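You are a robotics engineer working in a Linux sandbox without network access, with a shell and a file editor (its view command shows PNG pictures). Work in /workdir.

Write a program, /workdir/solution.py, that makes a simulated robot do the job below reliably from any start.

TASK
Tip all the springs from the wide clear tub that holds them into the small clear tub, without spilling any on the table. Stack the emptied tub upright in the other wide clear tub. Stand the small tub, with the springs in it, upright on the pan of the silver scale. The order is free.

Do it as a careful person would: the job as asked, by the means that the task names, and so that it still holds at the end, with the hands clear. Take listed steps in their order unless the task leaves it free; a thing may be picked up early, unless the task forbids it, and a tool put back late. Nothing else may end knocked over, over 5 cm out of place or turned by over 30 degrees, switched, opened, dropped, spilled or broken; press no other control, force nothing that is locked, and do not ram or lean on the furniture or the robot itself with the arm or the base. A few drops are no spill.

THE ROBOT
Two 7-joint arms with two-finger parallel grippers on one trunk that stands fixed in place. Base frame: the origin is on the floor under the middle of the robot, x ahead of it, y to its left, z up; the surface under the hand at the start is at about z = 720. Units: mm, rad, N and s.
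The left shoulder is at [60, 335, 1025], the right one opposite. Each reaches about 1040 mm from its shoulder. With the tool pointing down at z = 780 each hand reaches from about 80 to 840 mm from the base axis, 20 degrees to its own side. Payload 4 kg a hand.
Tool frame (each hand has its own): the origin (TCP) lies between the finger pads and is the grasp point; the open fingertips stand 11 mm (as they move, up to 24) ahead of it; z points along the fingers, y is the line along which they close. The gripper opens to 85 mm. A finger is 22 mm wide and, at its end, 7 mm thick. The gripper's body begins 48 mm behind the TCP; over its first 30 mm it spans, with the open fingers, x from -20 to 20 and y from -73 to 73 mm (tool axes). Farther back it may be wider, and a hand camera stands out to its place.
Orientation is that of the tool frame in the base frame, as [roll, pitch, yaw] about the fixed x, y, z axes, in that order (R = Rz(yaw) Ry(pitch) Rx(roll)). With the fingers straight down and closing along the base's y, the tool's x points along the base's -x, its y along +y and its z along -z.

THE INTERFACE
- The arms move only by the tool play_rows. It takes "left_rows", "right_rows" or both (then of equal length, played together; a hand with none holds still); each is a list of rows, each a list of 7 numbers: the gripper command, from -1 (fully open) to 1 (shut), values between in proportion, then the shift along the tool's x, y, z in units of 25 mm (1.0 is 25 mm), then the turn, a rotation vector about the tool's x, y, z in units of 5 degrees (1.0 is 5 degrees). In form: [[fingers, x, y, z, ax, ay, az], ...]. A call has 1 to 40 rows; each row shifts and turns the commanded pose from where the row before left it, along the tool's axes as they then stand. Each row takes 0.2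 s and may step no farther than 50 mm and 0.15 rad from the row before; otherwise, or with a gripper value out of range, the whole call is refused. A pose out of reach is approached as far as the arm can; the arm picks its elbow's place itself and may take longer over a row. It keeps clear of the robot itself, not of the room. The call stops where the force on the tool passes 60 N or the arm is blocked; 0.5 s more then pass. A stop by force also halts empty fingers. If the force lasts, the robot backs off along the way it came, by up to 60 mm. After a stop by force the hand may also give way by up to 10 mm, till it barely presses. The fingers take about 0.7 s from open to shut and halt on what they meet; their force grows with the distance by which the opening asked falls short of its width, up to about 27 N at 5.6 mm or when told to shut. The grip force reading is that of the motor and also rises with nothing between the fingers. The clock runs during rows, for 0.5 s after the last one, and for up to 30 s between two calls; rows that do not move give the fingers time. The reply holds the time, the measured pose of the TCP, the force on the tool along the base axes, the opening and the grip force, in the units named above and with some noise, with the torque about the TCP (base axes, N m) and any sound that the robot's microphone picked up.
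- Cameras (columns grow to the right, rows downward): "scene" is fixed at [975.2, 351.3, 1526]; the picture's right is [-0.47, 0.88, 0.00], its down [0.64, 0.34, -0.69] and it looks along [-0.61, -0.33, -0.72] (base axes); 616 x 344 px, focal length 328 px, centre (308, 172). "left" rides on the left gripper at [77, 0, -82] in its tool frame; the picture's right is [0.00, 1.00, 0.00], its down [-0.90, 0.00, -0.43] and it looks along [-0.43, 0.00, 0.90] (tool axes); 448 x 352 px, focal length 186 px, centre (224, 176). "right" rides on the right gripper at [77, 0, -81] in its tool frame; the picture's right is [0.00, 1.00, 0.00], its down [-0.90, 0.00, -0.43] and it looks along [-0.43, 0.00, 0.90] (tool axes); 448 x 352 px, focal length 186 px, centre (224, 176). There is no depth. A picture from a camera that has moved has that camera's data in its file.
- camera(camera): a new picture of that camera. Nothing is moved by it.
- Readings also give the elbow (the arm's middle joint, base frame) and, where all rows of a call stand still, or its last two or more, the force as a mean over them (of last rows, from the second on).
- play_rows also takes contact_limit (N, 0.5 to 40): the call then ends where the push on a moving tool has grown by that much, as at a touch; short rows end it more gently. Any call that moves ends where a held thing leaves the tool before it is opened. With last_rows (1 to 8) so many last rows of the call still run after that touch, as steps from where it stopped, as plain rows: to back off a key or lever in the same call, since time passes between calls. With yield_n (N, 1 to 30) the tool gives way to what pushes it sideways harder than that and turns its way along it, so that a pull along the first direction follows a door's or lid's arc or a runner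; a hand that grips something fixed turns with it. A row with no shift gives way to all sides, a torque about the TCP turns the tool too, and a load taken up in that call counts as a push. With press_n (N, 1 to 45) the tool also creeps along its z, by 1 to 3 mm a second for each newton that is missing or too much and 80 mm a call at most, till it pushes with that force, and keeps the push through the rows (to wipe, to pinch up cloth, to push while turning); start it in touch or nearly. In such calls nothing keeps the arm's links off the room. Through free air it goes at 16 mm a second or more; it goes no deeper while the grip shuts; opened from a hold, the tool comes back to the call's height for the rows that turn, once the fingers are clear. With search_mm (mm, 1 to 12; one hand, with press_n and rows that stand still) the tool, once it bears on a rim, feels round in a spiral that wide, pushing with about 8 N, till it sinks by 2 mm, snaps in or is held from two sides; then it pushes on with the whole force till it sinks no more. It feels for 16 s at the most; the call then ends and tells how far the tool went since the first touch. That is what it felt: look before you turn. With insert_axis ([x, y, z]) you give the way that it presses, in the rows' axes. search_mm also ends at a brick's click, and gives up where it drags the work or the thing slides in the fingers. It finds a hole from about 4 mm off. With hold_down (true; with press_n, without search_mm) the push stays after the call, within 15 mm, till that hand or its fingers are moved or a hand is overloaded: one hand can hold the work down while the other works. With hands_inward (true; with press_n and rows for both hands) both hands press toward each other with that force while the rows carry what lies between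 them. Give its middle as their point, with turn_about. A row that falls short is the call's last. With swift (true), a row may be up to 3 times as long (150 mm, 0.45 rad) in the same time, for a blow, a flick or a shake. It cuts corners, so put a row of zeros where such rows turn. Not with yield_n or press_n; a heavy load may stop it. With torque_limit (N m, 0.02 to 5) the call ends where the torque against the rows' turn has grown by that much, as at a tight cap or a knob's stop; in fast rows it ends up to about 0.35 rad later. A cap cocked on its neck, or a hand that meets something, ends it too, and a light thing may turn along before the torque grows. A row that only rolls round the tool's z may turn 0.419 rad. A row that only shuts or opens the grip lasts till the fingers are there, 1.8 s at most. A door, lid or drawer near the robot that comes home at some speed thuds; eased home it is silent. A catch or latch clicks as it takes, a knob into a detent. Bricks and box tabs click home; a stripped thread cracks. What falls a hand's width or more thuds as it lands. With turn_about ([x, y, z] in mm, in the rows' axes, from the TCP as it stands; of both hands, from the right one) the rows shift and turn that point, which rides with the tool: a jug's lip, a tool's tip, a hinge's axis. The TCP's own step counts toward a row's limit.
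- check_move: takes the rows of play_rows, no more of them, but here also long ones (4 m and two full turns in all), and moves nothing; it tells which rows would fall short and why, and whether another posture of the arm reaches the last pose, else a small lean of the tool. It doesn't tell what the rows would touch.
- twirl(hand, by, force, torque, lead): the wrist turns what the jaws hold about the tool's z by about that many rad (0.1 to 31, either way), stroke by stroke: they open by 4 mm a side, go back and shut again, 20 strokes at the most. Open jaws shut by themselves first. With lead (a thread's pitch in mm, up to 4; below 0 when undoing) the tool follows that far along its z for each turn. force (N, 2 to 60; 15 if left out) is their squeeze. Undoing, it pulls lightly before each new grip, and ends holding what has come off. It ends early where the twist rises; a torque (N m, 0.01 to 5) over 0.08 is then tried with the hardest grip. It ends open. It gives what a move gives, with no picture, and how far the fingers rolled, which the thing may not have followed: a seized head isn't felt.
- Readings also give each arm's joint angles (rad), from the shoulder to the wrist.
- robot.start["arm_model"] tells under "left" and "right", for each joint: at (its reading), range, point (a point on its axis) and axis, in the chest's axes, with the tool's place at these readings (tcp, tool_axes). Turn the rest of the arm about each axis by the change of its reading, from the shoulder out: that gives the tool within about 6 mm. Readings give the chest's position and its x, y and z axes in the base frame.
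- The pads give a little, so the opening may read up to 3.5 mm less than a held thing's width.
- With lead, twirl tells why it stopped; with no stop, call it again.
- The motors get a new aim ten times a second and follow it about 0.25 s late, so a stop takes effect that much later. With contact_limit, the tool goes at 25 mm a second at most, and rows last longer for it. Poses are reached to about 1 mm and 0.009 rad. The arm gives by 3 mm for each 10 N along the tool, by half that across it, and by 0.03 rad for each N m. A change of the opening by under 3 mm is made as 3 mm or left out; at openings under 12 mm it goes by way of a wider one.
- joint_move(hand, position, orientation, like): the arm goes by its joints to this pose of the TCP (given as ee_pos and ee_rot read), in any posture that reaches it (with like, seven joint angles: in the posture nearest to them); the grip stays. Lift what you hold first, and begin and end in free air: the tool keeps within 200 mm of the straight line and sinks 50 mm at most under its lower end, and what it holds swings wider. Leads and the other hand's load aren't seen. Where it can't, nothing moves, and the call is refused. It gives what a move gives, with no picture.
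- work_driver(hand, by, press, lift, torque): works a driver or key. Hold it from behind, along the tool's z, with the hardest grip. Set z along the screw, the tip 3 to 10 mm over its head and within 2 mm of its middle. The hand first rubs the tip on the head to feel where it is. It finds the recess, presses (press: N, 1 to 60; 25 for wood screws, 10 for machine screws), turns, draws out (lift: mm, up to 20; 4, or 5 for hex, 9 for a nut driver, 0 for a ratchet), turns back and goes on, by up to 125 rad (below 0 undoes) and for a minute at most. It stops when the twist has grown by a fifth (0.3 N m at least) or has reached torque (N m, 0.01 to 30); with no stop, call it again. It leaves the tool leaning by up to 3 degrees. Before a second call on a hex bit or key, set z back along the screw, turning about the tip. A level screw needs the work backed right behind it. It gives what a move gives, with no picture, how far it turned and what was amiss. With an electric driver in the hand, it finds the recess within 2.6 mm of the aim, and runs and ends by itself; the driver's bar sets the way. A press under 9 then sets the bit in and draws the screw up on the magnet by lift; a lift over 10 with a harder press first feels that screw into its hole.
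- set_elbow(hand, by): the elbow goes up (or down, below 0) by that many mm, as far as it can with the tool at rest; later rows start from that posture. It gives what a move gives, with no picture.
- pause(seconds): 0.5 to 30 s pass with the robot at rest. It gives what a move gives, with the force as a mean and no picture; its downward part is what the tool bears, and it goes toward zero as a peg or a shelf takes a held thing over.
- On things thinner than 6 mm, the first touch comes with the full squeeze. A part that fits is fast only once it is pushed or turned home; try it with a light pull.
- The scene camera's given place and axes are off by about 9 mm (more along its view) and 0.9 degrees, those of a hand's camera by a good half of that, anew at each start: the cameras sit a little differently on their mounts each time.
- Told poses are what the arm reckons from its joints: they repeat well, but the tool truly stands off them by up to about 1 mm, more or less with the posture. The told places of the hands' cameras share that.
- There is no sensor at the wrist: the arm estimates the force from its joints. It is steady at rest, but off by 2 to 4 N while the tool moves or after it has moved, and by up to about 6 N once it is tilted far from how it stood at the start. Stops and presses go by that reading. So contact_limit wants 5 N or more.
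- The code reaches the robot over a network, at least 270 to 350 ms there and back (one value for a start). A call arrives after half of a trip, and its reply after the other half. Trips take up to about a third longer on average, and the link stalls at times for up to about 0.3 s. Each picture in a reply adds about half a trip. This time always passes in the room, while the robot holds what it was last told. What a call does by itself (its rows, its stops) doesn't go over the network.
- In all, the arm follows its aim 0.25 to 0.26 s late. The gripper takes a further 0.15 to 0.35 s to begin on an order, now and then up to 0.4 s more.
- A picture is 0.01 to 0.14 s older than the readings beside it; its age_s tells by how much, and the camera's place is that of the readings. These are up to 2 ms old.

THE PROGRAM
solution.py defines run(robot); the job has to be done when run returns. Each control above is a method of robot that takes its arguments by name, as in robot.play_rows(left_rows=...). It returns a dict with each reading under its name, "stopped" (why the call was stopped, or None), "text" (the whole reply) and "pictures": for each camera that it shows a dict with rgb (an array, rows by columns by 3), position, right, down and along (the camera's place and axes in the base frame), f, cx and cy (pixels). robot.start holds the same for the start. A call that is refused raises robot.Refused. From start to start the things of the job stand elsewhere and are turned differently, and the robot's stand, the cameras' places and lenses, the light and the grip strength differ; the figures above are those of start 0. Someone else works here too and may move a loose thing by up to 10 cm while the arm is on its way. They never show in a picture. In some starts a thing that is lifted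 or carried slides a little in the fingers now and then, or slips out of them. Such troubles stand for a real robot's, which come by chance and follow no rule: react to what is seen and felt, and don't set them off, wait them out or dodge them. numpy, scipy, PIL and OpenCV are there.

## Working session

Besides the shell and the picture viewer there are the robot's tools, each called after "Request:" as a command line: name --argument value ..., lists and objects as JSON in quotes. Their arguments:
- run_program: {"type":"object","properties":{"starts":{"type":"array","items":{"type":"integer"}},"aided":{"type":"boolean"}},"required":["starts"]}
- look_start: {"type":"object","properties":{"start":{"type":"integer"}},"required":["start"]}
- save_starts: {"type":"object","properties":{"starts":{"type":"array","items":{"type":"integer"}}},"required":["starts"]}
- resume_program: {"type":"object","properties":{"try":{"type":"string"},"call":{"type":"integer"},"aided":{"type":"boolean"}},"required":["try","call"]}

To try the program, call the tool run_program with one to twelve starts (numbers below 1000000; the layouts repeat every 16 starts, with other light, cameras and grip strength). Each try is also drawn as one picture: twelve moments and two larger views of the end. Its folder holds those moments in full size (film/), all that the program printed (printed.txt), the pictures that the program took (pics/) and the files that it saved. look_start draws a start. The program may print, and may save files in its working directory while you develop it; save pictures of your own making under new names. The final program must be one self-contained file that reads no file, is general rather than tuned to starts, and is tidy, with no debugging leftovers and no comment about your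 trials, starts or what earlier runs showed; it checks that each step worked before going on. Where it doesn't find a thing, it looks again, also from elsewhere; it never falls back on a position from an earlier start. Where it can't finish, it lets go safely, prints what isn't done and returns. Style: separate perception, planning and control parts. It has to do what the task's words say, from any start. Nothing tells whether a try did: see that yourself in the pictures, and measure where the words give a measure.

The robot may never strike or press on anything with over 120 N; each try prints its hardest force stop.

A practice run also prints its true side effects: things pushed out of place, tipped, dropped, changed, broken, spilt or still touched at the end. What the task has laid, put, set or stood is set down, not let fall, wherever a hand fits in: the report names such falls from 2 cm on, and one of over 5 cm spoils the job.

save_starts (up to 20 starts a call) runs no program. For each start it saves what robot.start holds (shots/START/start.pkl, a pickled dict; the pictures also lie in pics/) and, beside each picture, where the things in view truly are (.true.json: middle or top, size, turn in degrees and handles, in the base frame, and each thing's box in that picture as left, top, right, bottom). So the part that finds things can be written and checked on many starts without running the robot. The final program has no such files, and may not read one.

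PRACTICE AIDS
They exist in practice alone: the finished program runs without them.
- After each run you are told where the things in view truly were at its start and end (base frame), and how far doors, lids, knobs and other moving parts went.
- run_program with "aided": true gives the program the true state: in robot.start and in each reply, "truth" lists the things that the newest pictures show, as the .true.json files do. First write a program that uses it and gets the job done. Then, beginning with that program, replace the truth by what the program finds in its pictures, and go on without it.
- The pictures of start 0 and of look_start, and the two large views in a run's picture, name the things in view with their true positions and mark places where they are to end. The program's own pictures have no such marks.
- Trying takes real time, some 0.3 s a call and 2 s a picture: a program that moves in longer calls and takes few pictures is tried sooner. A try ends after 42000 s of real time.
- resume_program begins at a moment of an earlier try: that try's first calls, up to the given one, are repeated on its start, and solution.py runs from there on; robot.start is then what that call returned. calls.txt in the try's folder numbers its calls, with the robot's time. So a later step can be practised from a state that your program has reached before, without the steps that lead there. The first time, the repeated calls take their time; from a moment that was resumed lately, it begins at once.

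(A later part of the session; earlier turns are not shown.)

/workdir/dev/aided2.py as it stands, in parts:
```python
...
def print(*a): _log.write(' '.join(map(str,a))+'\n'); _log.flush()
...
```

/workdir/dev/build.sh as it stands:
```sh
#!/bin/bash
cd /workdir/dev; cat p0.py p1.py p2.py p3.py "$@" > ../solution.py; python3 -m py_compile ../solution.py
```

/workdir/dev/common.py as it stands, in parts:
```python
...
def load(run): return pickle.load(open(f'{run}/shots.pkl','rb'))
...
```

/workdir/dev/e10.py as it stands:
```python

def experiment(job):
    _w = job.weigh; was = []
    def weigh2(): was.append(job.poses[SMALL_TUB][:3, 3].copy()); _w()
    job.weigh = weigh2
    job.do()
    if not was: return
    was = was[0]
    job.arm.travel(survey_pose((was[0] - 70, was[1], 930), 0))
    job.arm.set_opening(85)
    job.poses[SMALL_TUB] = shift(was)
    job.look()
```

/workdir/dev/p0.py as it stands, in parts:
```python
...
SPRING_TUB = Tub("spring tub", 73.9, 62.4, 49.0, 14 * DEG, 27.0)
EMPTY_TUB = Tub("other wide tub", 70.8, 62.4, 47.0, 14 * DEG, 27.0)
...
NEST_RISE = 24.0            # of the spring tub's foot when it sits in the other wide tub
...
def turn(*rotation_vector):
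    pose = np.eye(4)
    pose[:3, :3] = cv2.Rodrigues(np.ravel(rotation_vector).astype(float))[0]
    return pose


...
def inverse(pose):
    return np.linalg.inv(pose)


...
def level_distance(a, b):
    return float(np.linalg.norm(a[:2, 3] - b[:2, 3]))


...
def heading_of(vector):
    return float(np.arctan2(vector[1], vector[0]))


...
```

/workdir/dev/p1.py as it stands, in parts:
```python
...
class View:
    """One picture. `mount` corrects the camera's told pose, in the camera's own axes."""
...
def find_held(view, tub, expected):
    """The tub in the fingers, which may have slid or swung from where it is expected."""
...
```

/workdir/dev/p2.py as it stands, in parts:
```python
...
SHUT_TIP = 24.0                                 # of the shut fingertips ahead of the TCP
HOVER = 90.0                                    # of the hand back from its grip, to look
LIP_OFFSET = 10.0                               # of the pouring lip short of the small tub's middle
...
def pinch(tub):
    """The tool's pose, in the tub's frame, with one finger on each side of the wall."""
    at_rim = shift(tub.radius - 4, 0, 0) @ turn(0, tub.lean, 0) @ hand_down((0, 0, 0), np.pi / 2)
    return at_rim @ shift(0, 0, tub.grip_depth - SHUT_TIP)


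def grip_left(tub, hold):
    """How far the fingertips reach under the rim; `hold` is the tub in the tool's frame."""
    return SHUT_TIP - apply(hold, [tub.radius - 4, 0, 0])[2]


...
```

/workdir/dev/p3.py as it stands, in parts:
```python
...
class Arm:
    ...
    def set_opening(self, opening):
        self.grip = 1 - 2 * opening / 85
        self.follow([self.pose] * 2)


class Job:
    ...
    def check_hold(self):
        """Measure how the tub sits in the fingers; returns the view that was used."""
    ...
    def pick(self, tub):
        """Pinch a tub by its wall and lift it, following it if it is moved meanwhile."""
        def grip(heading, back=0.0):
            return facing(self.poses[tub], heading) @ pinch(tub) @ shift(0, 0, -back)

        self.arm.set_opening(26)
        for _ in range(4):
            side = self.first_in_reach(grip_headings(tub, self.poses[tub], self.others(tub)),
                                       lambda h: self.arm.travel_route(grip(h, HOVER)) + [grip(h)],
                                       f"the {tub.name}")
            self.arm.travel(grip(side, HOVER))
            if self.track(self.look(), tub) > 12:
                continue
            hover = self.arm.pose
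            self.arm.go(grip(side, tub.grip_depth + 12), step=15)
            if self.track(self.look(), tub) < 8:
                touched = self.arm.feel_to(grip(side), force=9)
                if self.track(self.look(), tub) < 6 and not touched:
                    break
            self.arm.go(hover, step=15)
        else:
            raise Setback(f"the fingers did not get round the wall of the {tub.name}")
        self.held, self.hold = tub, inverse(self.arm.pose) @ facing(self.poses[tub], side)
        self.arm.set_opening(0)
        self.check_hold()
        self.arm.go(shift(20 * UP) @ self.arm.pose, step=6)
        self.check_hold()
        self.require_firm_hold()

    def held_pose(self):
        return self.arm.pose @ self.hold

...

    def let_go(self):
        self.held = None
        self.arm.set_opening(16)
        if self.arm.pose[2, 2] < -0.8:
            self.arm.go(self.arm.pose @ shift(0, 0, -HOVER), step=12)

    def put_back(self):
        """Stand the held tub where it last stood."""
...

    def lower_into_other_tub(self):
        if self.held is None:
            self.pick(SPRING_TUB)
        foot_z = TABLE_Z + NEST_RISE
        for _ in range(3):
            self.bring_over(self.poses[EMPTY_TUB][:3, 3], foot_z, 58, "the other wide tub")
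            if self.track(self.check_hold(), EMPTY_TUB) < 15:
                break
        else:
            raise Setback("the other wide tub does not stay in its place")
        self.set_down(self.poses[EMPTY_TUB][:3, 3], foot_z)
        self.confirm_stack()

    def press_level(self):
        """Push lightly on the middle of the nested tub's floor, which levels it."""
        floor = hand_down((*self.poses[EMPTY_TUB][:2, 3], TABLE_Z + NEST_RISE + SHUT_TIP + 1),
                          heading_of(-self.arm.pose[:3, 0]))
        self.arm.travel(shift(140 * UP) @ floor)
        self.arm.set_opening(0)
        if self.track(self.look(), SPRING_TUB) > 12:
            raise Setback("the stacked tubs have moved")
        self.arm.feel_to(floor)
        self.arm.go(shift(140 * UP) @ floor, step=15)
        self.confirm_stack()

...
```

Request:
run_program --starts '[3013,2011]' --aided true

```text
start 3013: the program ran to its end; ended at 252 s after 115 calls; force stops 0; side effects: none; picture: runs/034_start3013/film.png
truly, at the start (base frame, mm): clear spring tub middle [310.0, 106.0, 751.0], turned -73.0 degrees; small packing tub middle [430.0, -188.0, 748.0], turned 180.0 degrees; empty clear tub middle [578.0, -298.0, 751.0], turned 175.0 degrees; small scale pan top [740.0, -48.0, 738.0], turned 180.0 degrees; cord lock barrel middle [451.0, 97.0, 725.0], turned 165.0 degrees; cord lock barrel middle [494.0, 139.0, 725.0], turned -124.0 degrees; cord lock barrel middle [513.0, 154.0, 725.0], turned -46.0 degrees; cord lock barrel middle [533.0, 153.0, 725.0], turned 14.0 degrees; cord lock barrel middle [552.0, 226.0, 750.0], turned 127.0 degrees; cord lock barrel middle [545.0, 187.0, 731.0], turned 115.0 degrees; cord lock barrel middle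 [571.0, 229.0, 752.0], turned -160.0 degrees; cord lock barrel middle [525.0, 186.0, 725.0], turned -37.0 degrees; cord lock barrel middle [515.0, 193.0, 725.0], turned -26.0 degrees; cord lock barrel middle [524.0, 225.0, 735.0], turned 101.0 degrees; cord lock barrel middle [564.0, 204.0, 737.0], turned -25.0 degrees; cord lock barrel middle [550.0, 219.0, 735.0], turned 124.0 degrees
truly, at the end (base frame, mm): clear spring tub middle [573.0, -296.0, 775.0], turned -123.0 degrees; small packing tub middle [738.0, -49.0, 766.0], turned -178.0 degrees; empty clear tub middle [573.0, -296.0, 751.0], turned 169.0 degrees; small scale pan top [740.0, -48.0, 738.0], turned 180.0 degrees; small scale middle [740.0, -30.0, 729.0], turned 180.0 degrees; small scale tare button middle [685.0, 56.0, 739.0], slid to -0.0 (shut 0.0, open 2.0); cord lock plunger middle [594.0, -65.0, 723.0], turned 155.0 degrees; cord lock plunger middle [594.0, -16.0, 723.0], turned -133.0 degrees; cord lock plunger middle [553.0, -25.0, 723.0], turned -8.0 degrees; cord lock plunger middle [548.0, -63.0, 723.0], turned -136.0 degrees; cord lock plunger middle [551.0, 11.0, 723.0], turned -67.0 degrees; cord lock plunger middle [538.0, -8.0, 723.0], turned 8.0 degrees; cord lock plunger middle [503.0, -50.0, 723.0], turned 111.0 degrees; cord lock plunger middle [519.0, 10.0, 723.0], turned -127.0 degrees; cord lock barrel middle [649.0, 188.0, 735.0], turned 15.0 degrees; cord lock barrel middle [633.0, 186.0, 725.0], turned -163.0 degrees
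truly, parts that move: small scale tare button slides from 0 (shut) to 2 (open) mm: -0 at the start, -0 to -0 on the way, -0 at the end; cord lock button slides from 0 (shut) to 5 (open) mm: -0 at the start, -0 to -0 on the way, -0 at the end
Done.

start 2011: the program ran to its end; ended at 231 s after 109 calls; force stops 0; side effects: none; picture: runs/034_start2011/film.png
truly, at the start (base frame, mm): clear spring tub middle [334.0, 229.0, 751.0], turned -179.0 degrees; small packing tub middle [430.0, -138.0, 748.0], turned 180.0 degrees; empty clear tub middle [679.0, -220.0, 751.0], turned -91.0 degrees; small scale pan top [740.0, 2.0, 738.0], turned 180.0 degrees; cord lock barrel middle [451.0, 147.0, 725.0], turned 165.0 degrees; cord lock barrel middle [494.0, 189.0, 725.0], turned -124.0 degrees; cord lock barrel middle [513.0, 204.0, 725.0], turned -46.0 degrees; finished cord lock middle [388.0, -285.0, 729.0], turned 108.0 degrees; finished cord lock middle [388.0, -325.0, 729.0], turned 77.0 degrees; cord lock barrel middle [533.0, 203.0, 725.0], turned 14.0 degrees; cord lock barrel middle [340.0, 20.0, 725.0], turned 180.0 degrees; green parts tray middle [345.0, -305.0, 737.0], turned -178.0 degrees; cord lock barrel middle [545.0, 237.0, 731.0], turned 115.0 degrees; cord lock barrel middle [552.0, 276.0, 750.0], turned 127.0 degrees; finished cord lock middle [510.0, -375.0, 725.0], turned -70.0 degrees; finished cord lock middle [345.0, -285.0, 729.0], turned 62.0 degrees
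truly, at the end (base frame, mm): clear spring tub middle [681.0, -220.0, 775.0], turned 134.0 degrees; small packing tub middle [739.0, 1.0, 766.0], turned 179.0 degrees; empty clear tub middle [680.0, -220.0, 751.0], turned -91.0 degrees; small scale pan top [740.0, 2.0, 738.0], turned 180.0 degrees; small scale middle [740.0, 20.0, 729.0], turned 180.0 degrees; cord lock plunger middle [594.0, -15.0, 723.0], turned 155.0 degrees; small scale tare button middle [685.0, 106.0, 739.0], slid to -0.0 (shut 0.0, open 2.0); cord lock plunger middle [594.0, 34.0, 723.0], turned -133.0 degrees; cord lock plunger middle [548.0, -13.0, 723.0], turned -136.0 degrees; cord lock plunger middle [553.0, 25.0, 723.0], turned -8.0 degrees; cord lock plunger middle [551.0, 61.0, 723.0], turned -67.0 degrees; cord lock plunger middle [538.0, 42.0, 723.0], turned 8.0 degrees; cord lock plunger middle [503.0, 0.0, 723.0], turned 111.0 degrees; cord lock plunger middle [519.0, 60.0, 723.0], turned -127.0 degrees; cord lock barrel middle [649.0, 238.0, 735.0], turned 15.0 degrees; cord lock barrel middle [633.0, 236.0, 725.0], turned -163.0 degrees
truly, parts that move: small scale tare button slides from 0 (shut) to 2 (open) mm: -0 at the start, -0 to -0 on the way, -0 at the end; cord lock button slides from 0 (shut) to 5 (open) mm: -0 at the start, -0 to -0 on the way, -0 at the end
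Done.
```

```bash
cd /workdir && for r in runs/034_start3013 runs/032_start2011; do grep -A1 "stack" $r/log.txt | cut -c1-230; echo; done; grep -h -B1 "stack.set_down t" runs/03[0-4]*/log.txt | grep -o "depth.*" | awk 'NR%2==0'; grep -E "stack(\.press_level)? clear s[^/]*/(3|4)[0-9]" runs/0[1-3]*/log.txt | cut -c1-200
```

```text
69 check_move stack.bring_over every row is in reach
70 stack.bring_over t 187.0 [514.2, -292.5, 852.4] F [-0.7, 1.1, -0.1] o 3.5 q [-0.2, 0.5, -0.4, 2.0, 0.6, 0.4, 0.8]
71 SNAP 30 stack.check_hold clear s[580, -298, 835]/3 small p[430, -188, 748]/0 empty c[578, -298, 751]/0
   belief oth[577, -298, 783]/0 sma[430, -190, 775]/0 held mid[578, -297, 836]/3 depth 42.0 swing [0.2, -4.7, -0.1]
72 stack.set_down t 189.6 [512.5, -293.9, 805.5] F [-1.8, 2.2, 2.7] o 3.5 q [0.0, 0.6, -0.1, 2.1, 0.8, 0.2, 0.7]
73 SNAP 31 stack.set_down.check_hold clear s[579, -298, 790]/0 small p[430, -188, 748]/0 empty c[577, -299, 751]/0
   belief oth[577, -298, 783]/0 sma[430, -190, 775]/0 held mid[577, -298, 791]/0 depth 41.6 swing [0.2, -4.6, -0.2]
74 stack.set_down t 192.0 [512.4, -292.7, 801.6] F [-2.1, 0.0, 3.6] o 3.5 q [0.1, 0.6, -0.1, 2.1, 0.8, 0.2, 0.6] stopped in row 6 (right hand): the force on the tool changed by as much as was asked; the commanded pose now lies on 
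75 SNAP 32 stack.set_down clear s[579, -298, 787]/1 small p[430, -188, 748]/0 empty c[577, -298, 751]/1
   belief oth[577, -298, 783]/0 spr[577, -298, 806]/0 sma[430, -190, 775]/0
76 stack.set_down t 193.9 [513.1, -293.1, 802.2] F [-1.9, 0.7, 5.0] o 16.5 q [0.1, 0.6, -0.1, 2.1, 0.8, 0.2, 0.6]
77 SNAP 33 stack.set_down clear s[576, -298, 788]/4 small p[430, -188, 748]/0 empty c[575, -298, 754]/4
   belief oth[577, -298, 783]/0 spr[577, -298, 806]/0 sma[430, -190, 775]/0
78 stack.set_down t 195.8 [507.7, -293.5, 814.8] F [-0.6, -0.4, -0.1] o 15.9 q [0.0, 0.5, -0.1, 2.1, 0.8, 0.2, 0.7]
79 SNAP 34 stack.set_down clear s[570, -298, 789]/3 small p[430, -188, 748]/0 empty c[563, -297, 755]/4
   belief oth[577, -298, 783]/0 spr[577, -298, 806]/0 sma[430, -190, 775]/0
80 stack.set_down t 197.7 [503.8, -293.3, 829.2] F [-0.2, 0.2, -0.1] o 15.9 q [-0.0, 0.5, -0.2, 2.1, 0.7, 0.2, 0.7]
81 SNAP 35 stack.set_down clear s[570, -295, 779]/8 small p[430, -188, 748]/0 empty c[573, -297, 751]/0
   belief oth[577, -298, 783]/0 spr[577, -298, 806]/0 sma[430, -190, 775]/0
82 stack.set_down t 199.6 [498.7, -293.2, 844.2] F [-0.4, 0.1, -0.4] o 15.9 q [-0.1, 0.5, -0.3, 2.1, 0.7, 0.3, 0.7]
83 SNAP 36 stack.set_down clear s[572, -295, 776]/4 small p[430, -188, 748]/0 empty c[574, -297, 751]/0
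   belief oth[577, -298, 783]/0 spr[577, -298, 806]/0 sma[430, -190, 775]/0
84 stack.set_down t 202.1 [484.0, -292.0, 886.4] F [-0.1, 0.6, 0.8] o 15.9 q [-0.2, 0.4, -0.4, 2.1, 0.6, 0.4, 0.8]
85 SNAP 37 stack clear s[572, -295, 776]/4 small p[430, -188, 748]/0 empty c[574, -297, 751]/0
   belief oth[573, -297, 783]/0 sma[430, -190, 775]/0 spr[573, -296, 807]/4
86 stack.press_level t 204.4 [572.7, -295.6, 908.0] F [-1.5, 0.8, 0.4] o 15.9 q [-0.2, 0.7, -0.4, 1.5, 0.3, 1.1, 1.2]
87 stack.press_level t 206.4 [573.1, -296.0, 908.3] F [-1.3, 0.9, 0.4] o 0.0 q [-0.2, 0.7, -0.4, 1.5, 0.3, 1.1, 1.2]
88 SNAP 38 stack.press_level clear s[572, -295, 776]/4 small p[430, -188, 748]/0 empty c[574, -297, 751]/0
   belief oth[573, -297, 783]/0 sma[430, -190, 775]/0 spr[573, -297, 808]/4
89 stack.press_level t 214.8 [573.4, -296.1, 771.5] F [-0.9, 1.3, 1.3] o 0.0 q [-0.2, 0.8, -0.4, 1.6, 0.4, 0.8, 1.1] stopped in row 33 (right hand): the force on the tool changed by as much as was asked; the commanded pose now lie
90 stack.press_level t 218.1 [573.4, -296.2, 909.7] F [-0.4, 1.9, 0.4] o 0.0 q [-0.2, 0.7, -0.4, 1.5, 0.3, 1.1, 1.2]
91 SNAP 39 stack.press_level clear s[573, -296, 775]/0 small p[430, -188, 748]/0 empty c[573, -296, 751]/0
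   belief oth[574, -295, 784]/0 sma[430, -190, 775]/0 spr[573, -297, 808]/2

69 check_move stack.bring_over every row is in reach
70 stack.bring_over t 177.5 [613.2, -220.8, 852.1] F [-0.4, -0.2, 1.4] o 3.7 q [-0.0, 0.7, -0.4, 1.7, 0.6, 0.6, 0.9]
71 SNAP 30 stack.check_hold clear s[679, -219, 835]/2 small p[430, -138, 748]/0 empty c[679, -220, 751]/0
   belief oth[679, -220, 783]/0 sma[431, -140, 775]/0 held mid[678, -219, 835]/2 depth 41.3 swing [-1.4, -4.6, -0.4]
72 stack.set_down t 180.0 [613.6, -221.9, 806.5] F [0.3, 0.7, 2.9] o 3.7 q [0.0, 0.7, -0.3, 1.8, 0.7, 0.5, 0.8]
73 SNAP 31 stack.set_down.check_hold clear s[680, -220, 792]/0 small p[430, -138, 748]/0 empty c[678, -220, 751]/0
   belief oth[679, -220, 783]/0 sma[431, -140, 775]/0 held mid[679, -220, 792]/0 depth 41.8 swing [-1.2, -4.8, -0.4]
74 stack.set_down t 182.3 [613.9, -221.9, 802.9] F [-2.3, -0.4, 5.0] o 3.7 q [0.0, 0.7, -0.3, 1.8, 0.7, 0.4, 0.7] stopped in row 4 (right hand): the force on the tool changed by as much as was asked; the commanded pose now lies on
75 stack.set_down.let_go t 183.9 [613.9, -222.2, 804.5] F [-0.3, -1.7, 6.1] o 16.0 q [0.0, 0.7, -0.3, 1.8, 0.7, 0.4, 0.7]
76 stack.set_down.let_go t 186.7 [584.6, -222.2, 887.3] F [-0.4, -1.1, -0.2] o 16.0 q [-0.0, 0.6, -0.4, 1.8, 0.6, 0.6, 0.8]
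77 SNAP 32 stack clear s[668, -219, 776]/5 small p[430, -138, 748]/0 empty c[670, -220, 751]/0
   belief oth[670, -220, 783]/0 sma[431, -140, 775]/0 spr[666, -217, 806]/1

depth 26.3 swing [-1.4, -2.0, -2.1]
depth 42.3 swing [-3.8, -7.7, 0.7]
depth 27.7 swing [-1.2, -2.3, -1.5]
depth 25.2 swing [-1.4, -1.8, -1.7]
depth 42.6 swing [-0.9, -4.0, 0.8]
depth 25.6 swing [-1.4, -1.6, -1.8]
depth 40.7 swing [0.4, -4.3, 0.1]
depth 40.1 swing [-0.1, -4.3, 0.0]
depth 43.0 swing [-1.5, -4.7, 0.4]
depth 41.8 swing [-1.2, -4.8, -0.4]
depth 25.5 swing [-1.0, -2.0, -2.1]
depth 40.8 swing [-1.2, -4.7, -0.8]
depth 39.7 swing [-2.6, -4.3, -0.4]
depth 41.6 swing [0.2, -4.6, -0.2]
runs/016_start112/log.txt:119 SNAP 42 stack.press_level clear s[572, -160, 794]/34 small p[380, -88, 748]/0 empty c[582, -168, 751]/0
runs/016_start112/log.txt:137 SNAP 48 stack.press_level clear s[572, -160, 794]/34 small p[380, -88, 748]/0 empty c[581, -168, 751]/0
runs/016_start112/log.txt:155 SNAP 54 stack.press_level clear s[571, -160, 794]/34 small p[380, -88, 748]/0 empty c[581, -168, 751]/0
runs/016_start112/log.txt:173 SNAP 60 stack.press_level clear s[570, -159, 794]/34 small p[380, -88, 748]/0 empty c[580, -167, 751]/0
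runs/016_start113/log.txt:119 SNAP 42 stack.press_level clear s[626, -131, 795]/37 small p[430, -88, 748]/0 empty c[637, -139, 751]/0
runs/016_start113/log.txt:159 SNAP 57 stack.press_level clear s[625, -130, 795]/37 small p[430, -88, 748]/0 empty c[636, -138, 751]/0
runs/016_start113/log.txt:177 SNAP 63 stack.press_level clear s[625, -130, 795]/37 small p[430, -88, 748]/0 empty c[635, -138, 751]/0
runs/016_start117/log.txt:119 SNAP 42 stack.press_level clear s[493, -126, 778]/49 small p[430, -188, 748]/0 empty c[578, -298, 751]/0
runs/016_start117/log.txt:137 SNAP 48 stack.press_level clear s[493, -126, 778]/49 small p[430, -188, 748]/0 empty c[510, -301, 751]/0
runs/016_start117/log.txt:155 SNAP 54 stack.press_level clear s[493, -126, 778]/49 small p[430, -188, 748]/0 empty c[510, -301, 751]/0
runs/016_start117/log.txt:173 SNAP 60 stack.press_level clear s[493, -126, 778]/49 small p[430, -188, 748]/0 empty c[510, -301, 751]/0
```

```bash
cd /workdir && for r in runs/032* runs/034* runs/02[0-4]*; do echo -n "$(basename $r) "; grep "belief" $r/log.txt | grep -o "/[0-9]* depth [0-9.-]*" | awk '{printf "%s:%.0f ", substr($1,2), $3}' | tr ' ' '\n' | awk -F: 'NR==1||($2-p>2||p-$2>2){printf "%s°:%s ",$1,$2} {p=$2}'; echo; done; cd dev; cat > t15.py <<'E'
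from common import *
import json
for run in sys.argv[1:]:
    p=sorted(glob.glob(run+'/pics/*right.png'))
    out=[]
    for k in (-11,-10):
        d=json.load(open(p[k][:-3]+'json')); d['rgb']=cv2.imread(p[k])[...,::-1]
        v=View(d,None,4); T=v.told@inverse(CAM)
        s=find_held(v,SPRING_TUB,T@inverse(pinch(SPRING_TUB)))
        h=inverse(T)@s.pose; h=h@turn(0,0,heading_of(inverse(h)[:3,3]))
        out.append((round(grip_left(SPRING_TUB,h)),round(s.support,2)))
    print(run[-4:],out)
E
python3 t15.py ../runs/033*
```

```text
032_start101 0°:27 1°:34 31°:38 0°:22 1°:17 
032_start133 0°:26 90°:30 94°:37 117°:36 2°:40 0°:22 1°:18 
032_start2010 0°:28 50°:37 73°:40 3°:43 0°:22 
032_start2011 0°:27 89°:34 109°:40 2°:41 0°:22 
032_start29 0°:27 132°:20 3°:26 0°:21 
032_start39 0°:27 82°:30 86°:34 126°:31 4°:40 0°:22 
034_start2011 0°:27 87°:31 126°:26 141°:29 3°:39 0°:22 
034_start3013 0°:28 78°:34 87°:39 126°:35 3°:42 0°:23 
020_start2000 
020_start2001 
020_start2002 
020_start2003 
020_start2004 
020_start2005 
020_start2006 
020_start2007 
020_start2008 
020_start2009 
020_start2010 
020_start2011 
021_start106 0°:27 0°:22 
021_start123 0°:26 63°:31 80°:35 135°:41 0°:22 
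022_start106 0°:27 0°:22 
022_start123 0°:26 101°:30 126°:26 2°:33 0°:22 
022_start36 0°:27 93°:35 105°:39 132°:36 2°:40 0°:22 
022_start43 0°:27 135°:28 0°:22 
023_start106 0°:28 0°:23 
023_start123 0°:26 127°:23 6°:28 0°:23 1°:14 
023_start36 0°:26 3°:21 
023_start43 0°:27 126°:22 0°:22 2°:21 
024_start106 0°:27 0°:22 
024_start123 0°:26 32°:29 63°:32 93°:38 105°:42 0°:22 
024_start43 0°:27 126°:22 136°:28 0°:21 
3004 [(26, np.float64(0.96)), (25, np.float64(0.99))]
3005 [(26, np.float64(0.99)), (26, np.float64(1.0))]
3006 [(21, np.float64(0.72)), (21, np.float64(0.79))]
3007 [(42, np.float64(0.86)), (42, np.float64(0.92))]
3008 [(34, np.float64(0.89)), (35, np.float64(0.88))]
3009 [(20, np.float64(0.97)), (21, np.float64(0.84))]
3010 [(26, np.float64(0.58)), (20, np.float64(0.52))]
3011 [(26, np.float64(0.89)), (25, np.float64(0.92))]
3012 [(24, np.float64(0.96)), (24, np.float64(0.88))]
3013 [(28, np.float64(0.84)), (26, np.float64(0.87))]
3014 [(24, np.float64(0.96)), (25, np.float64(0.96))]
3015 [(38, np.float64(0.89)), (3, np.float64(0.72))]grep: runs/020_start2000/log.txt: No such file or directory
grep: runs/020_start2001/log.txt: No such file or directory
grep: runs/020_start2002/log.txt: No such file or directory
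grep: runs/020_start2003/log.txt: No such file or directory
grep: runs/020_start2004/log.txt: No such file or directory
grep: runs/020_start2005/log.txt: No such file or directory
grep: runs/020_start2006/log.txt: No such file or directory
grep: runs/020_start2007/log.txt: No such file or directory
grep: runs/020_start2008/log.txt: No such file or directory
grep: runs/020_start2009/log.txt: No such file or directory
grep: runs/020_start2010/log.txt: No such file or directory
grep: runs/020_start2011/log.txt: No such file or directory
```

```bash
cd /workdir/dev && mkdir -p bak3 && cp p?.py bak3/ && python3 - <<'E'
s=open('p3.py').read()
s=s.replace('''        self.arm.set_opening(26)
        for _ in range(4):''','''        self.arm.set_opening(ROUND_WALL)
        for _ in range(4):''')
s=s.replace('''    def let_go(self):
        self.held = None
        self.arm.set_opening(16)
''','''    def let_go(self):
        """Open the fingers, less where the other wide tub's rim is next to them, and back off."""
        nesting = level_distance(self.held_pose(), self.poses[EMPTY_TUB]) < 30
        self.held = None
        self.arm.set_opening(16 if nesting else ROUND_WALL)
''')
s=s.replace('''    def lower_into_other_tub(self):
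        if self.held is None:
''','''    def lower_into_other_tub(self):
        if self.held and self.held_too_deep():
            self.put_back()
        if self.held is None:
''')
s=s.replace('''    def press_level(self):''','''    def held_too_deep(self):
        """Whether the outer finger reaches so far down that it would jam between the tubs."""
        self.check_hold()
        return grip_left(self.held, self.hold) > NEST_RISE + 9

    def press_level(self):''')
open('p3.py','w').write(s)
s=open('p2.py').read()
s=s.replace('''HOVER = 90.0 ''','''ROUND_WALL = 26.0                               # opening of the fingers to pass a tub's rim
HOVER = 90.0 ''')
open('p2.py','w').write(s)
E
diff bak3/p3.py p3.py; ./build.sh rec.py e10.py
```

```text
221c221
<         self.arm.set_opening(26)
---
>         self.arm.set_opening(ROUND_WALL)
280a281,282
>         """Open the fingers, less where the other wide tub's rim is next to them, and back off."""
>         nesting = level_distance(self.held_pose(), self.poses[EMPTY_TUB]) < 30
282c284
<         self.arm.set_opening(16)
---
>         self.arm.set_opening(16 if nesting else ROUND_WALL)
395a398,399
>         if self.held and self.held_too_deep():
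>             self.put_back()
406a411,415
> 
>     def held_too_deep(self):
>         """Whether the outer finger reaches so far down that it would jam between the tubs."""
>         self.check_hold()
>         return grip_left(self.held, self.hold) > NEST_RISE + 9
```

Request:
run_program --starts '[3013,2011,3007,3015,2010,39,133,101]' --aided true

```text
start 3013: the program ran to its end; ended at 270 s after 123 calls; force stops 0; side effects: none; picture: runs/035_start3013/film.png
truly, at the start (base frame, mm): clear spring tub middle [310.0, 106.0, 751.0], turned -73.0 degrees; small packing tub middle [430.0, -188.0, 748.0], turned 180.0 degrees; empty clear tub middle [578.0, -298.0, 751.0], turned 175.0 degrees; small scale pan top [740.0, -48.0, 738.0], turned 180.0 degrees; cord lock barrel middle [451.0, 97.0, 725.0], turned 165.0 degrees; cord lock barrel middle [494.0, 139.0, 725.0], turned -124.0 degrees; cord lock barrel middle [513.0, 154.0, 725.0], turned -46.0 degrees; cord lock barrel middle [533.0, 153.0, 725.0], turned 14.0 degrees; cord lock barrel middle [552.0, 226.0, 750.0], turned 127.0 degrees; cord lock barrel middle [545.0, 187.0, 731.0], turned 115.0 degrees; cord lock barrel middle [571.0, 229.0, 752.0], turned -160.0 degrees; cord lock barrel middle [525.0, 186.0, 725.0], turned -37.0 degrees; cord lock barrel middle [515.0, 193.0, 725.0], turned -26.0 degrees; cord lock barrel middle [524.0, 225.0, 735.0], turned 101.0 degrees; cord lock barrel middle [564.0, 204.0, 737.0], turned -25.0 degrees; cord lock barrel middle [550.0, 219.0, 735.0], turned 124.0 degrees
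truly, at the end (base frame, mm): clear spring tub middle [579.0, -297.0, 775.0], turned -139.0 degrees; small packing tub middle [740.0, -50.0, 766.0], turned 180.0 degrees; empty clear tub middle [578.0, -297.0, 751.0], turned 176.0 degrees; small scale pan top [740.0, -48.0, 738.0], turned 180.0 degrees; steel spring middle [364.0, -198.0, 722.0], turned -104.0 degrees; cord lock barrel middle [413.0, -98.0, 725.0], turned -85.0 degrees; cord lock barrel middle [380.0, -106.0, 725.0], turned -5.0 degrees; cord lock barrel middle [347.0, -111.0, 725.0], turned -145.0 degrees; cord lock button middle [399.0, -331.0, 729.0], slid to -0.0 (shut 0.0, open 5.0); finished cord lock middle [388.0, -335.0, 729.0], turned 108.0 degrees; cord lock barrel middle [339.0, -76.0, 725.0], turned 93.0 degrees; cord lock plunger middle [503.0, -50.0, 723.0], turned 111.0 degrees; cord lock button middle [355.0, -341.0, 729.0], slid to -0.0 (shut 0.0, open 5.0); finished cord lock middle [345.0, -335.0, 729.0], turned 62.0 degrees; green parts tray middle [345.0, -355.0, 737.0], turned -178.0 degrees; cord lock barrel middle [340.0, -30.0, 725.0], turned 180.0 degrees
truly, parts that move: small scale tare button slides from 0 (shut) to 2 (open) mm: -0 at the start, -0 to -0 on the way, -0 at the end; cord lock button slides from 0 (shut) to 5 (open) mm: -0 at the start, -0 to -0 on the way, -0 at the end
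Done.

start 2011: the program ran to its end; ended at 273 s after 129 calls; force stops 0; side effects: none; picture: runs/035_start2011/film.png
truly, at the start (base frame, mm): clear spring tub middle [334.0, 229.0, 751.0], turned -179.0 degrees; small packing tub middle [430.0, -138.0, 748.0], turned 180.0 degrees; empty clear tub middle [679.0, -220.0, 751.0], turned -91.0 degrees; small scale pan top [740.0, 2.0, 738.0], turned 180.0 degrees; cord lock barrel middle [451.0, 147.0, 725.0], turned 165.0 degrees; cord lock barrel middle [494.0, 189.0, 725.0], turned -124.0 degrees; cord lock barrel middle [513.0, 204.0, 725.0], turned -46.0 degrees; finished cord lock middle [388.0, -285.0, 729.0], turned 108.0 degrees; finished cord lock middle [388.0, -325.0, 729.0], turned 77.0 degrees; cord lock barrel middle [533.0, 203.0, 725.0], turned 14.0 degrees; cord lock barrel middle [340.0, 20.0, 725.0], turned 180.0 degrees; green parts tray middle [345.0, -305.0, 737.0], turned -178.0 degrees; cord lock barrel middle [545.0, 237.0, 731.0], turned 115.0 degrees; cord lock barrel middle [552.0, 276.0, 750.0], turned 127.0 degrees; finished cord lock middle [510.0, -375.0, 725.0], turned -70.0 degrees; finished cord lock middle [345.0, -285.0, 729.0], turned 62.0 degrees
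truly, at the end (base frame, mm): clear spring tub middle [680.0, -221.0, 775.0], turned 132.0 degrees; small packing tub middle [739.0, 1.0, 766.0], turned 178.0 degrees; empty clear tub middle [680.0, -221.0, 751.0], turned -93.0 degrees; small scale pan top [740.0, 2.0, 738.0], turned 180.0 degrees; steel spring middle [377.0, -151.0, 722.0], turned -144.0 degrees; steel spring middle [364.0, -148.0, 722.0], turned -104.0 degrees; steel spring middle [368.0, -166.0, 722.0], turned 55.0 degrees; steel spring middle [355.0, -168.0, 722.0], turned 83.0 degrees; cord lock barrel middle [413.0, -48.0, 725.0], turned -85.0 degrees; cord lock barrel middle [380.0, -56.0, 725.0], turned -5.0 degrees; cord lock barrel middle [347.0, -61.0, 725.0], turned -145.0 degrees; cord lock button middle [399.0, -281.0, 729.0], slid to -0.0 (shut 0.0, open 5.0); finished cord lock middle [388.0, -285.0, 729.0], turned 108.0 degrees; cord lock barrel middle [339.0, -26.0, 725.0], turned 93.0 degrees; cord lock plunger middle [503.0, 0.0, 723.0], turned 111.0 degrees; cord lock button middle [355.0, -291.0, 729.0], slid to -0.0 (shut 0.0, open 5.0)
truly, parts that move: small scale tare button slides from 0 (shut) to 2 (open) mm: -0 at the start, -0 to -0 on the way, -0 at the end; cord lock button slides from 0 (shut) to 5 (open) mm: -0 at the start, -0 to -0 on the way, -0 at the end
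Done.

start 3007: the program ran to its end; ended at 261 s after 123 calls; force stops 0; side effects: none; picture: runs/035_start3007/film.png
truly, at the start (base frame, mm): clear spring tub middle [322.0, 160.0, 751.0], turned -84.0 degrees; small packing tub middle [430.0, -138.0, 748.0], turned 180.0 degrees; empty clear tub middle [568.0, -141.0, 751.0], turned 93.0 degrees; small scale pan top [740.0, 2.0, 738.0], turned 180.0 degrees; finished cord lock middle [388.0, -285.0, 729.0], turned 108.0 degrees; finished cord lock middle [388.0, -325.0, 729.0], turned 77.0 degrees; green parts tray middle [345.0, -305.0, 737.0], turned -178.0 degrees; finished cord lock middle [510.0, -375.0, 725.0], turned -70.0 degrees; finished cord lock middle [345.0, -285.0, 729.0], turned 62.0 degrees; finished cord lock middle [345.0, -325.0, 729.0], turned 107.0 degrees; finished cord lock middle [565.0, -350.0, 725.0], turned 25.0 degrees; cord lock barrel middle [451.0, 147.0, 725.0], turned 165.0 degrees; finished cord lock middle [301.0, -285.0, 729.0], turned -113.0 degrees; cord lock barrel middle [494.0, 189.0, 725.0], turned -124.0 degrees; finished cord lock middle [301.0, -325.0, 729.0], turned -107.0 degrees; cord lock barrel middle [513.0, 204.0, 725.0], turned -46.0 degrees
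truly, at the end (base frame, mm): clear spring tub middle [568.0, -141.0, 775.0], turned -106.0 degrees; small packing tub middle [738.0, 0.0, 766.0], turned 180.0 degrees; empty clear tub middle [569.0, -141.0, 751.0], turned 95.0 degrees; small scale pan top [740.0, 2.0, 738.0], turned 180.0 degrees; steel spring middle [377.0, -151.0, 722.0], turned -144.0 degrees; steel spring middle [364.0, -148.0, 722.0], turned -104.0 degrees; steel spring middle [368.0, -166.0, 722.0], turned 55.0 degrees; steel spring middle [355.0, -168.0, 722.0], turned 83.0 degrees; cord lock barrel middle [413.0, -48.0, 725.0], turned -85.0 degrees; cord lock barrel middle [380.0, -56.0, 725.0], turned -5.0 degrees; cord lock barrel middle [347.0, -61.0, 725.0], turned -145.0 degrees; cord lock button middle [399.0, -281.0, 729.0], slid to -0.0 (shut 0.0, open 5.0); cord lock barrel middle [339.0, -26.0, 725.0], turned 93.0 degrees; finished cord lock middle [388.0, -285.0, 729.0], turned 108.0 degrees; cord lock plunger middle [503.0, 0.0, 723.0], turned 111.0 degrees; cord lock button middle [355.0, -291.0, 729.0], slid to -0.0 (shut 0.0, open 5.0)
truly, parts that move: small scale tare button slides from 0 (shut) to 2 (open) mm: -0 at the start, -0 to -0 on the way, -0 at the end; cord lock button slides from 0 (shut) to 5 (open) mm: -0 at the start, -0 to -0 on the way, -0 at the end
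Done.

start 3015: the program ran to its end; ended at 263 s after 123 calls; force stops 0; side effects: none; picture: runs/035_start3015/film.png
truly, at the start (base frame, mm): clear spring tub middle [299.0, 191.0, 751.0], turned 4.0 degrees; small packing tub middle [430.0, -137.0, 748.0], turned -180.0 degrees; empty clear tub middle [566.0, -133.0, 751.0], turned -2.0 degrees; small scale pan top [740.0, 2.0, 738.0], turned 180.0 degrees; finished cord lock middle [388.0, -285.0, 729.0], turned 108.0 degrees; finished cord lock middle [345.0, -285.0, 729.0], turned 62.0 degrees; green parts tray middle [345.0, -305.0, 737.0], turned -178.0 degrees; finished cord lock middle [388.0, -325.0, 729.0], turned 77.0 degrees; finished cord lock middle [302.0, -285.0, 729.0], turned -113.0 degrees; finished cord lock middle [345.0, -325.0, 729.0], turned 107.0 degrees; cord lock barrel middle [451.0, 147.0, 725.0], turned 165.0 degrees; finished cord lock middle [302.0, -325.0, 729.0], turned -107.0 degrees; cord lock barrel middle [494.0, 189.0, 725.0], turned -123.0 degrees; cord lock barrel middle [347.0, -60.0, 725.0], turned -145.0 degrees; cord lock barrel middle [380.0, -56.0, 725.0], turned -5.0 degrees; cord lock barrel middle [413.0, -48.0, 725.0], turned -85.0 degrees
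truly, at the end (base frame, mm): clear spring tub middle [567.0, -132.0, 774.0], turned -1.0 degrees; small packing tub middle [737.0, 2.0, 766.0], turned -178.0 degrees; empty clear tub middle [567.0, -132.0, 751.0], turned -1.0 degrees; small scale pan top [740.0, 2.0, 738.0], turned 180.0 degrees; steel spring middle [365.0, -148.0, 722.0], turned -104.0 degrees; steel spring middle [368.0, -166.0, 722.0], turned 55.0 degrees; steel spring middle [355.0, -168.0, 722.0], turned 83.0 degrees; cord lock barrel middle [413.0, -48.0, 725.0], turned -85.0 degrees; cord lock barrel middle [380.0, -56.0, 725.0], turned -5.0 degrees; cord lock barrel middle [347.0, -60.0, 725.0], turned -145.0 degrees; cord lock button middle [399.0, -281.0, 729.0], slid to -0.0 (shut 0.0, open 5.0); finished cord lock middle [388.0, -285.0, 729.0], turned 108.0 degrees; cord lock barrel middle [339.0, -26.0, 725.0], turned 93.0 degrees; cord lock plunger middle [503.0, 0.0, 723.0], turned 111.0 degrees; cord lock button middle [355.0, -291.0, 729.0], slid to -0.0 (shut 0.0, open 5.0); finished cord lock middle [345.0, -285.0, 729.0], turned 62.0 degrees
truly, parts that move: small scale tare button slides from 0 (shut) to 2 (open) mm: -0 at the start, -0 to -0 on the way, -0 at the end; cord lock button slides from 0 (shut) to 5 (open) mm: -0 at the start, -0 to -0 on the way, -0 at the end
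Done.

start 2010: the program ran to its end; ended at 490 s after 262 calls; force stops 1, the hardest at 87 N; side effects: none; picture: runs/035_start2010/film.png
truly, at the start (base frame, mm): clear spring tub middle [272.0, 189.0, 751.0], turned 4.0 degrees; small packing tub middle [380.0, -138.0, 748.0], turned 180.0 degrees; empty clear tub middle [577.0, -224.0, 751.0], turned -67.0 degrees; small scale pan top [690.0, 2.0, 738.0], turned 180.0 degrees; cord lock barrel middle [401.0, 147.0, 725.0], turned 165.0 degrees; cord lock barrel middle [444.0, 189.0, 725.0], turned -124.0 degrees; cord lock barrel middle [463.0, 204.0, 725.0], turned -46.0 degrees; cord lock barrel middle [483.0, 203.0, 725.0], turned 14.0 degrees; cord lock barrel middle [502.0, 276.0, 750.0], turned 127.0 degrees; cord lock barrel middle [521.0, 279.0, 752.0], turned -160.0 degrees; cord lock barrel middle [495.0, 237.0, 731.0], turned 115.0 degrees; cord lock barrel middle [514.0, 254.0, 737.0], turned -25.0 degrees; cord lock barrel middle [475.0, 236.0, 725.0], turned -37.0 degrees; cord lock barrel middle [465.0, 243.0, 725.0], turned -26.0 degrees; cord lock barrel middle [541.0, 270.0, 748.0], turned -30.0 degrees; cord lock barrel middle [474.0, 275.0, 735.0], turned 101.0 degrees
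truly, at the end (base frame, mm): clear spring tub middle [571.0, -239.0, 775.0], turned -38.0 degrees; small packing tub middle [690.0, 2.0, 766.0], turned -176.0 degrees; empty clear tub middle [571.0, -239.0, 751.0], turned -61.0 degrees; small scale pan top [690.0, 2.0, 738.0], turned 180.0 degrees; steel spring middle [327.0, -151.0, 722.0], turned -144.0 degrees; steel spring middle [314.0, -148.0, 722.0], turned -104.0 degrees; steel spring middle [305.0, -168.0, 722.0], turned 83.0 degrees; cord lock barrel middle [363.0, -48.0, 725.0], turned -85.0 degrees; cord lock barrel middle [330.0, -56.0, 725.0], turned -5.0 degrees; cord lock barrel middle [297.0, -61.0, 725.0], turned -145.0 degrees; finished cord lock middle [307.0, -239.0, 729.0], turned -60.0 degrees; cord lock button middle [338.0, -276.0, 729.0], slid to -0.0 (shut 0.0, open 5.0); finished cord lock middle [326.0, -276.0, 729.0], turned -89.0 degrees; cord lock barrel middle [289.0, -26.0, 725.0], turned 93.0 degrees; cord lock plunger middle [453.0, 0.0, 723.0], turned 111.0 degrees; cord lock button middle [287.0, -264.0, 729.0], slid to -0.0 (shut 0.0, open 5.0)
truly, parts that move: small scale tare button slides from 0 (shut) to 2 (open) mm: -0 at the start, -0 to -0 on the way, -0 at the end; cord lock button slides from 0 (shut) to 5 (open) mm: -0 at the start, -0 to -0 on the way, -0 at the end
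Setback: the small tub is not seen where it was set down
Setback: the small tub is out of reach
Setback: stopped in row 3 (right hand): the arm was blocked (upper arm on something outside); the commanded pose is now the measured one
Setback: stopped in row 27 (right hand): the force on the tool passed its limit at 87 N (the readings are from after the stop); the commanded pose is now the measured one
Setback: the small tub is out of reach
Setback: the small tub is out of reach
Not done: the small tub is not on the scale's pan

start 39: the program ran to its end; ended at 263 s after 123 calls; force stops 0; side effects: none; picture: runs/035_start39/film.png
truly, at the start (base frame, mm): clear spring tub middle [299.0, 191.0, 751.0], turned 4.0 degrees; small packing tub middle [430.0, -138.0, 748.0], turned 180.0 degrees; empty clear tub middle [566.0, -133.0, 751.0], turned -2.0 degrees; small scale pan top [740.0, 2.0, 738.0], turned 180.0 degrees; cord lock barrel middle [451.0, 147.0, 725.0], turned 165.0 degrees; cord lock plunger middle [479.0, 136.0, 723.0], turned -40.0 degrees; cord lock plunger middle [479.0, 155.0, 723.0], turned 98.0 degrees; cord lock plunger middle [466.0, 174.0, 723.0], turned 16.0 degrees; cord lock barrel middle [494.0, 189.0, 725.0], turned -124.0 degrees; cord lock plunger middle [509.0, 162.0, 724.0], turned 152.0 degrees; cord lock barrel middle [513.0, 204.0, 725.0], turned -46.0 degrees; finished cord lock middle [388.0, -285.0, 729.0], turned 108.0 degrees; cord lock barrel middle [533.0, 203.0, 725.0], turned 14.0 degrees; finished cord lock middle [388.0, -325.0, 729.0], turned 77.0 degrees; cord lock barrel middle [552.0, 276.0, 750.0], turned 127.0 degrees; cord lock barrel middle [545.0, 237.0, 731.0], turned 115.0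 degrees
truly, at the end (base frame, mm): clear spring tub middle [566.0, -131.0, 775.0], turned -5.0 degrees; small packing tub middle [739.0, 0.0, 766.0], turned 179.0 degrees; empty clear tub middle [567.0, -131.0, 751.0], turned -5.0 degrees; small scale pan top [740.0, 2.0, 738.0], turned 180.0 degrees; steel spring middle [377.0, -151.0, 722.0], turned -144.0 degrees; steel spring middle [387.0, -176.0, 722.0], turned 167.0 degrees; steel spring middle [364.0, -148.0, 722.0], turned -104.0 degrees; steel spring middle [368.0, -166.0, 722.0], turned 55.0 degrees; steel spring middle [355.0, -168.0, 722.0], turned 83.0 degrees; cord lock barrel middle [413.0, -48.0, 725.0], turned -85.0 degrees; cord lock barrel middle [380.0, -56.0, 725.0], turned -5.0 degrees; cord lock barrel middle [347.0, -61.0, 725.0], turned -145.0 degrees; cord lock button middle [399.0, -281.0, 729.0], slid to -0.0 (shut 0.0, open 5.0); finished cord lock middle [388.0, -285.0, 729.0], turned 108.0 degrees; cord lock barrel middle [339.0, -26.0, 725.0], turned 93.0 degrees; cord lock plunger middle [503.0, 0.0, 723.0], turned 111.0 degrees
truly, parts that move: small scale tare button slides from 0 (shut) to 2 (open) mm: -0 at the start, -0 to -0 on the way, -0 at the end; cord lock button slides from 0 (shut) to 5 (open) mm: -0 at the start, -0 to -0 on the way, -0 at the end
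Done.

start 133: the program ran to its end; ended at 264 s after 123 calls; force stops 0; side effects: none; picture: runs/035_start133/film.png
truly, at the start (base frame, mm): clear spring tub middle [310.0, 106.0, 751.0], turned -73.0 degrees; small packing tub middle [430.0, -188.0, 748.0], turned 180.0 degrees; empty clear tub middle [578.0, -298.0, 751.0], turned 175.0 degrees; small scale pan top [740.0, -48.0, 738.0], turned 180.0 degrees; finished cord lock middle [388.0, -335.0, 729.0], turned 108.0 degrees; finished cord lock middle [345.0, -335.0, 729.0], turned 62.0 degrees; green parts tray middle [345.0, -355.0, 737.0], turned -178.0 degrees; finished cord lock middle [301.0, -335.0, 729.0], turned -113.0 degrees; finished cord lock middle [388.0, -375.0, 729.0], turned 77.0 degrees; finished cord lock middle [345.0, -375.0, 729.0], turned 107.0 degrees; finished cord lock middle [301.0, -375.0, 729.0], turned -107.0 degrees; cord lock barrel middle [451.0, 97.0, 725.0], turned 165.0 degrees; cord lock barrel middle [413.0, -98.0, 725.0], turned -85.0 degrees; cord lock barrel middle [494.0, 139.0, 725.0], turned -124.0 degrees; cord lock barrel middle [340.0, -30.0, 725.0], turned 180.0 degrees
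truly, at the end (base frame, mm): clear spring tub middle [577.0, -300.0, 778.0], turned -132.0 degrees; small packing tub middle [739.0, -49.0, 766.0], turned -180.0 degrees; empty clear tub middle [577.0, -299.0, 751.0], turned 175.0 degrees; small scale pan top [740.0, -48.0, 738.0], turned 180.0 degrees; steel spring middle [377.0, -201.0, 722.0], turned -144.0 degrees; steel spring middle [364.0, -198.0, 722.0], turned -104.0 degrees; steel spring middle [368.0, -216.0, 722.0], turned 55.0 degrees; steel spring middle [355.0, -218.0, 722.0], turned 83.0 degrees; cord lock barrel middle [413.0, -98.0, 725.0], turned -85.0 degrees; cord lock barrel middle [380.0, -106.0, 725.0], turned -5.0 degrees; cord lock barrel middle [347.0, -111.0, 725.0], turned -145.0 degrees; cord lock button middle [399.0, -331.0, 729.0], slid to -0.0 (shut 0.0, open 5.0); finished cord lock middle [388.0, -335.0, 729.0], turned 108.0 degrees; cord lock barrel middle [339.0, -76.0, 725.0], turned 93.0 degrees; cord lock plunger middle [503.0, -50.0, 723.0], turned 111.0 degrees; cord lock button middle [355.0, -341.0, 729.0], slid to -0.0 (shut 0.0, open 5.0)
truly, parts that move: small scale tare button slides from 0 (shut) to 2 (open) mm: -0 at the start, -0 to -0 on the way, -0 at the end; cord lock button slides from 0 (shut) to 5 (open) mm: -0 at the start, -0 to -0 on the way, -0 at the end
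Done.

start 101: the program ran to its end; ended at 309 s after 136 calls; force stops 0; side effects: none; picture: runs/035_start101/film.png
truly, at the start (base frame, mm): clear spring tub middle [310.0, 106.0, 751.0], turned -73.0 degrees; small packing tub middle [430.0, -188.0, 748.0], turned 180.0 degrees; empty clear tub middle [578.0, -298.0, 751.0], turned 175.0 degrees; small scale pan top [740.0, -48.0, 738.0], turned 180.0 degrees; small scale tare button middle [685.0, 56.0, 739.0], slid to -0.0 (shut 0.0, open 2.0); cord lock barrel middle [451.0, 97.0, 725.0], turned 165.0 degrees; cord lock barrel middle [494.0, 139.0, 725.0], turned -124.0 degrees; cord lock barrel middle [533.0, 153.0, 725.0], turned 14.0 degrees; cord lock barrel middle [513.0, 154.0, 725.0], turned -46.0 degrees; cord lock barrel middle [545.0, 187.0, 731.0], turned 115.0 degrees; cord lock barrel middle [413.0, -98.0, 725.0], turned -85.0 degrees; finished cord lock middle [388.0, -375.0, 729.0], turned 77.0 degrees; cord lock barrel middle [552.0, 226.0, 750.0], turned 127.0 degrees; cord lock barrel middle [571.0, 229.0, 752.0], turned -160.0 degrees; cord lock barrel middle [564.0, 204.0, 737.0], turned -25.0 degrees; finished cord lock middle [510.0, -425.0, 725.0], turned -70.0 degrees
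truly, at the end (base frame, mm): clear spring tub middle [577.0, -298.0, 775.0], turned -139.0 degrees; small packing tub middle [736.0, -48.0, 766.0], turned -178.0 degrees; empty clear tub middle [577.0, -298.0, 751.0], turned 176.0 degrees; small scale pan top [740.0, -48.0, 738.0], turned 180.0 degrees; steel spring middle [377.0, -201.0, 722.0], turned -144.0 degrees; steel spring middle [364.0, -198.0, 722.0], turned -104.0 degrees; steel spring middle [355.0, -218.0, 722.0], turned 83.0 degrees; cord lock barrel middle [413.0, -98.0, 725.0], turned -85.0 degrees; cord lock barrel middle [380.0, -106.0, 725.0], turned -5.0 degrees; cord lock barrel middle [347.0, -111.0, 725.0], turned -145.0 degrees; cord lock button middle [399.0, -331.0, 729.0], slid to -0.0 (shut 0.0, open 5.0); finished cord lock middle [388.0, -335.0, 729.0], turned 108.0 degrees; cord lock barrel middle [339.0, -76.0, 725.0], turned 93.0 degrees; cord lock plunger middle [503.0, -50.0, 723.0], turned 111.0 degrees; cord lock button middle [355.0, -341.0, 729.0], slid to -0.0 (shut 0.0, open 5.0); finished cord lock middle [345.0, -335.0, 729.0], turned 62.0 degrees
truly, parts that move: small scale tare button slides from 0 (shut) to 2 (open) mm: -0 at the start, -0 to -0 on the way, -0 at the end; cord lock button slides from 0 (shut) to 5 (open) mm: -0 at the start, -0 to -0 on the way, -0 at the end
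Setback: the small tub is not seen where it was set down
Done.
```

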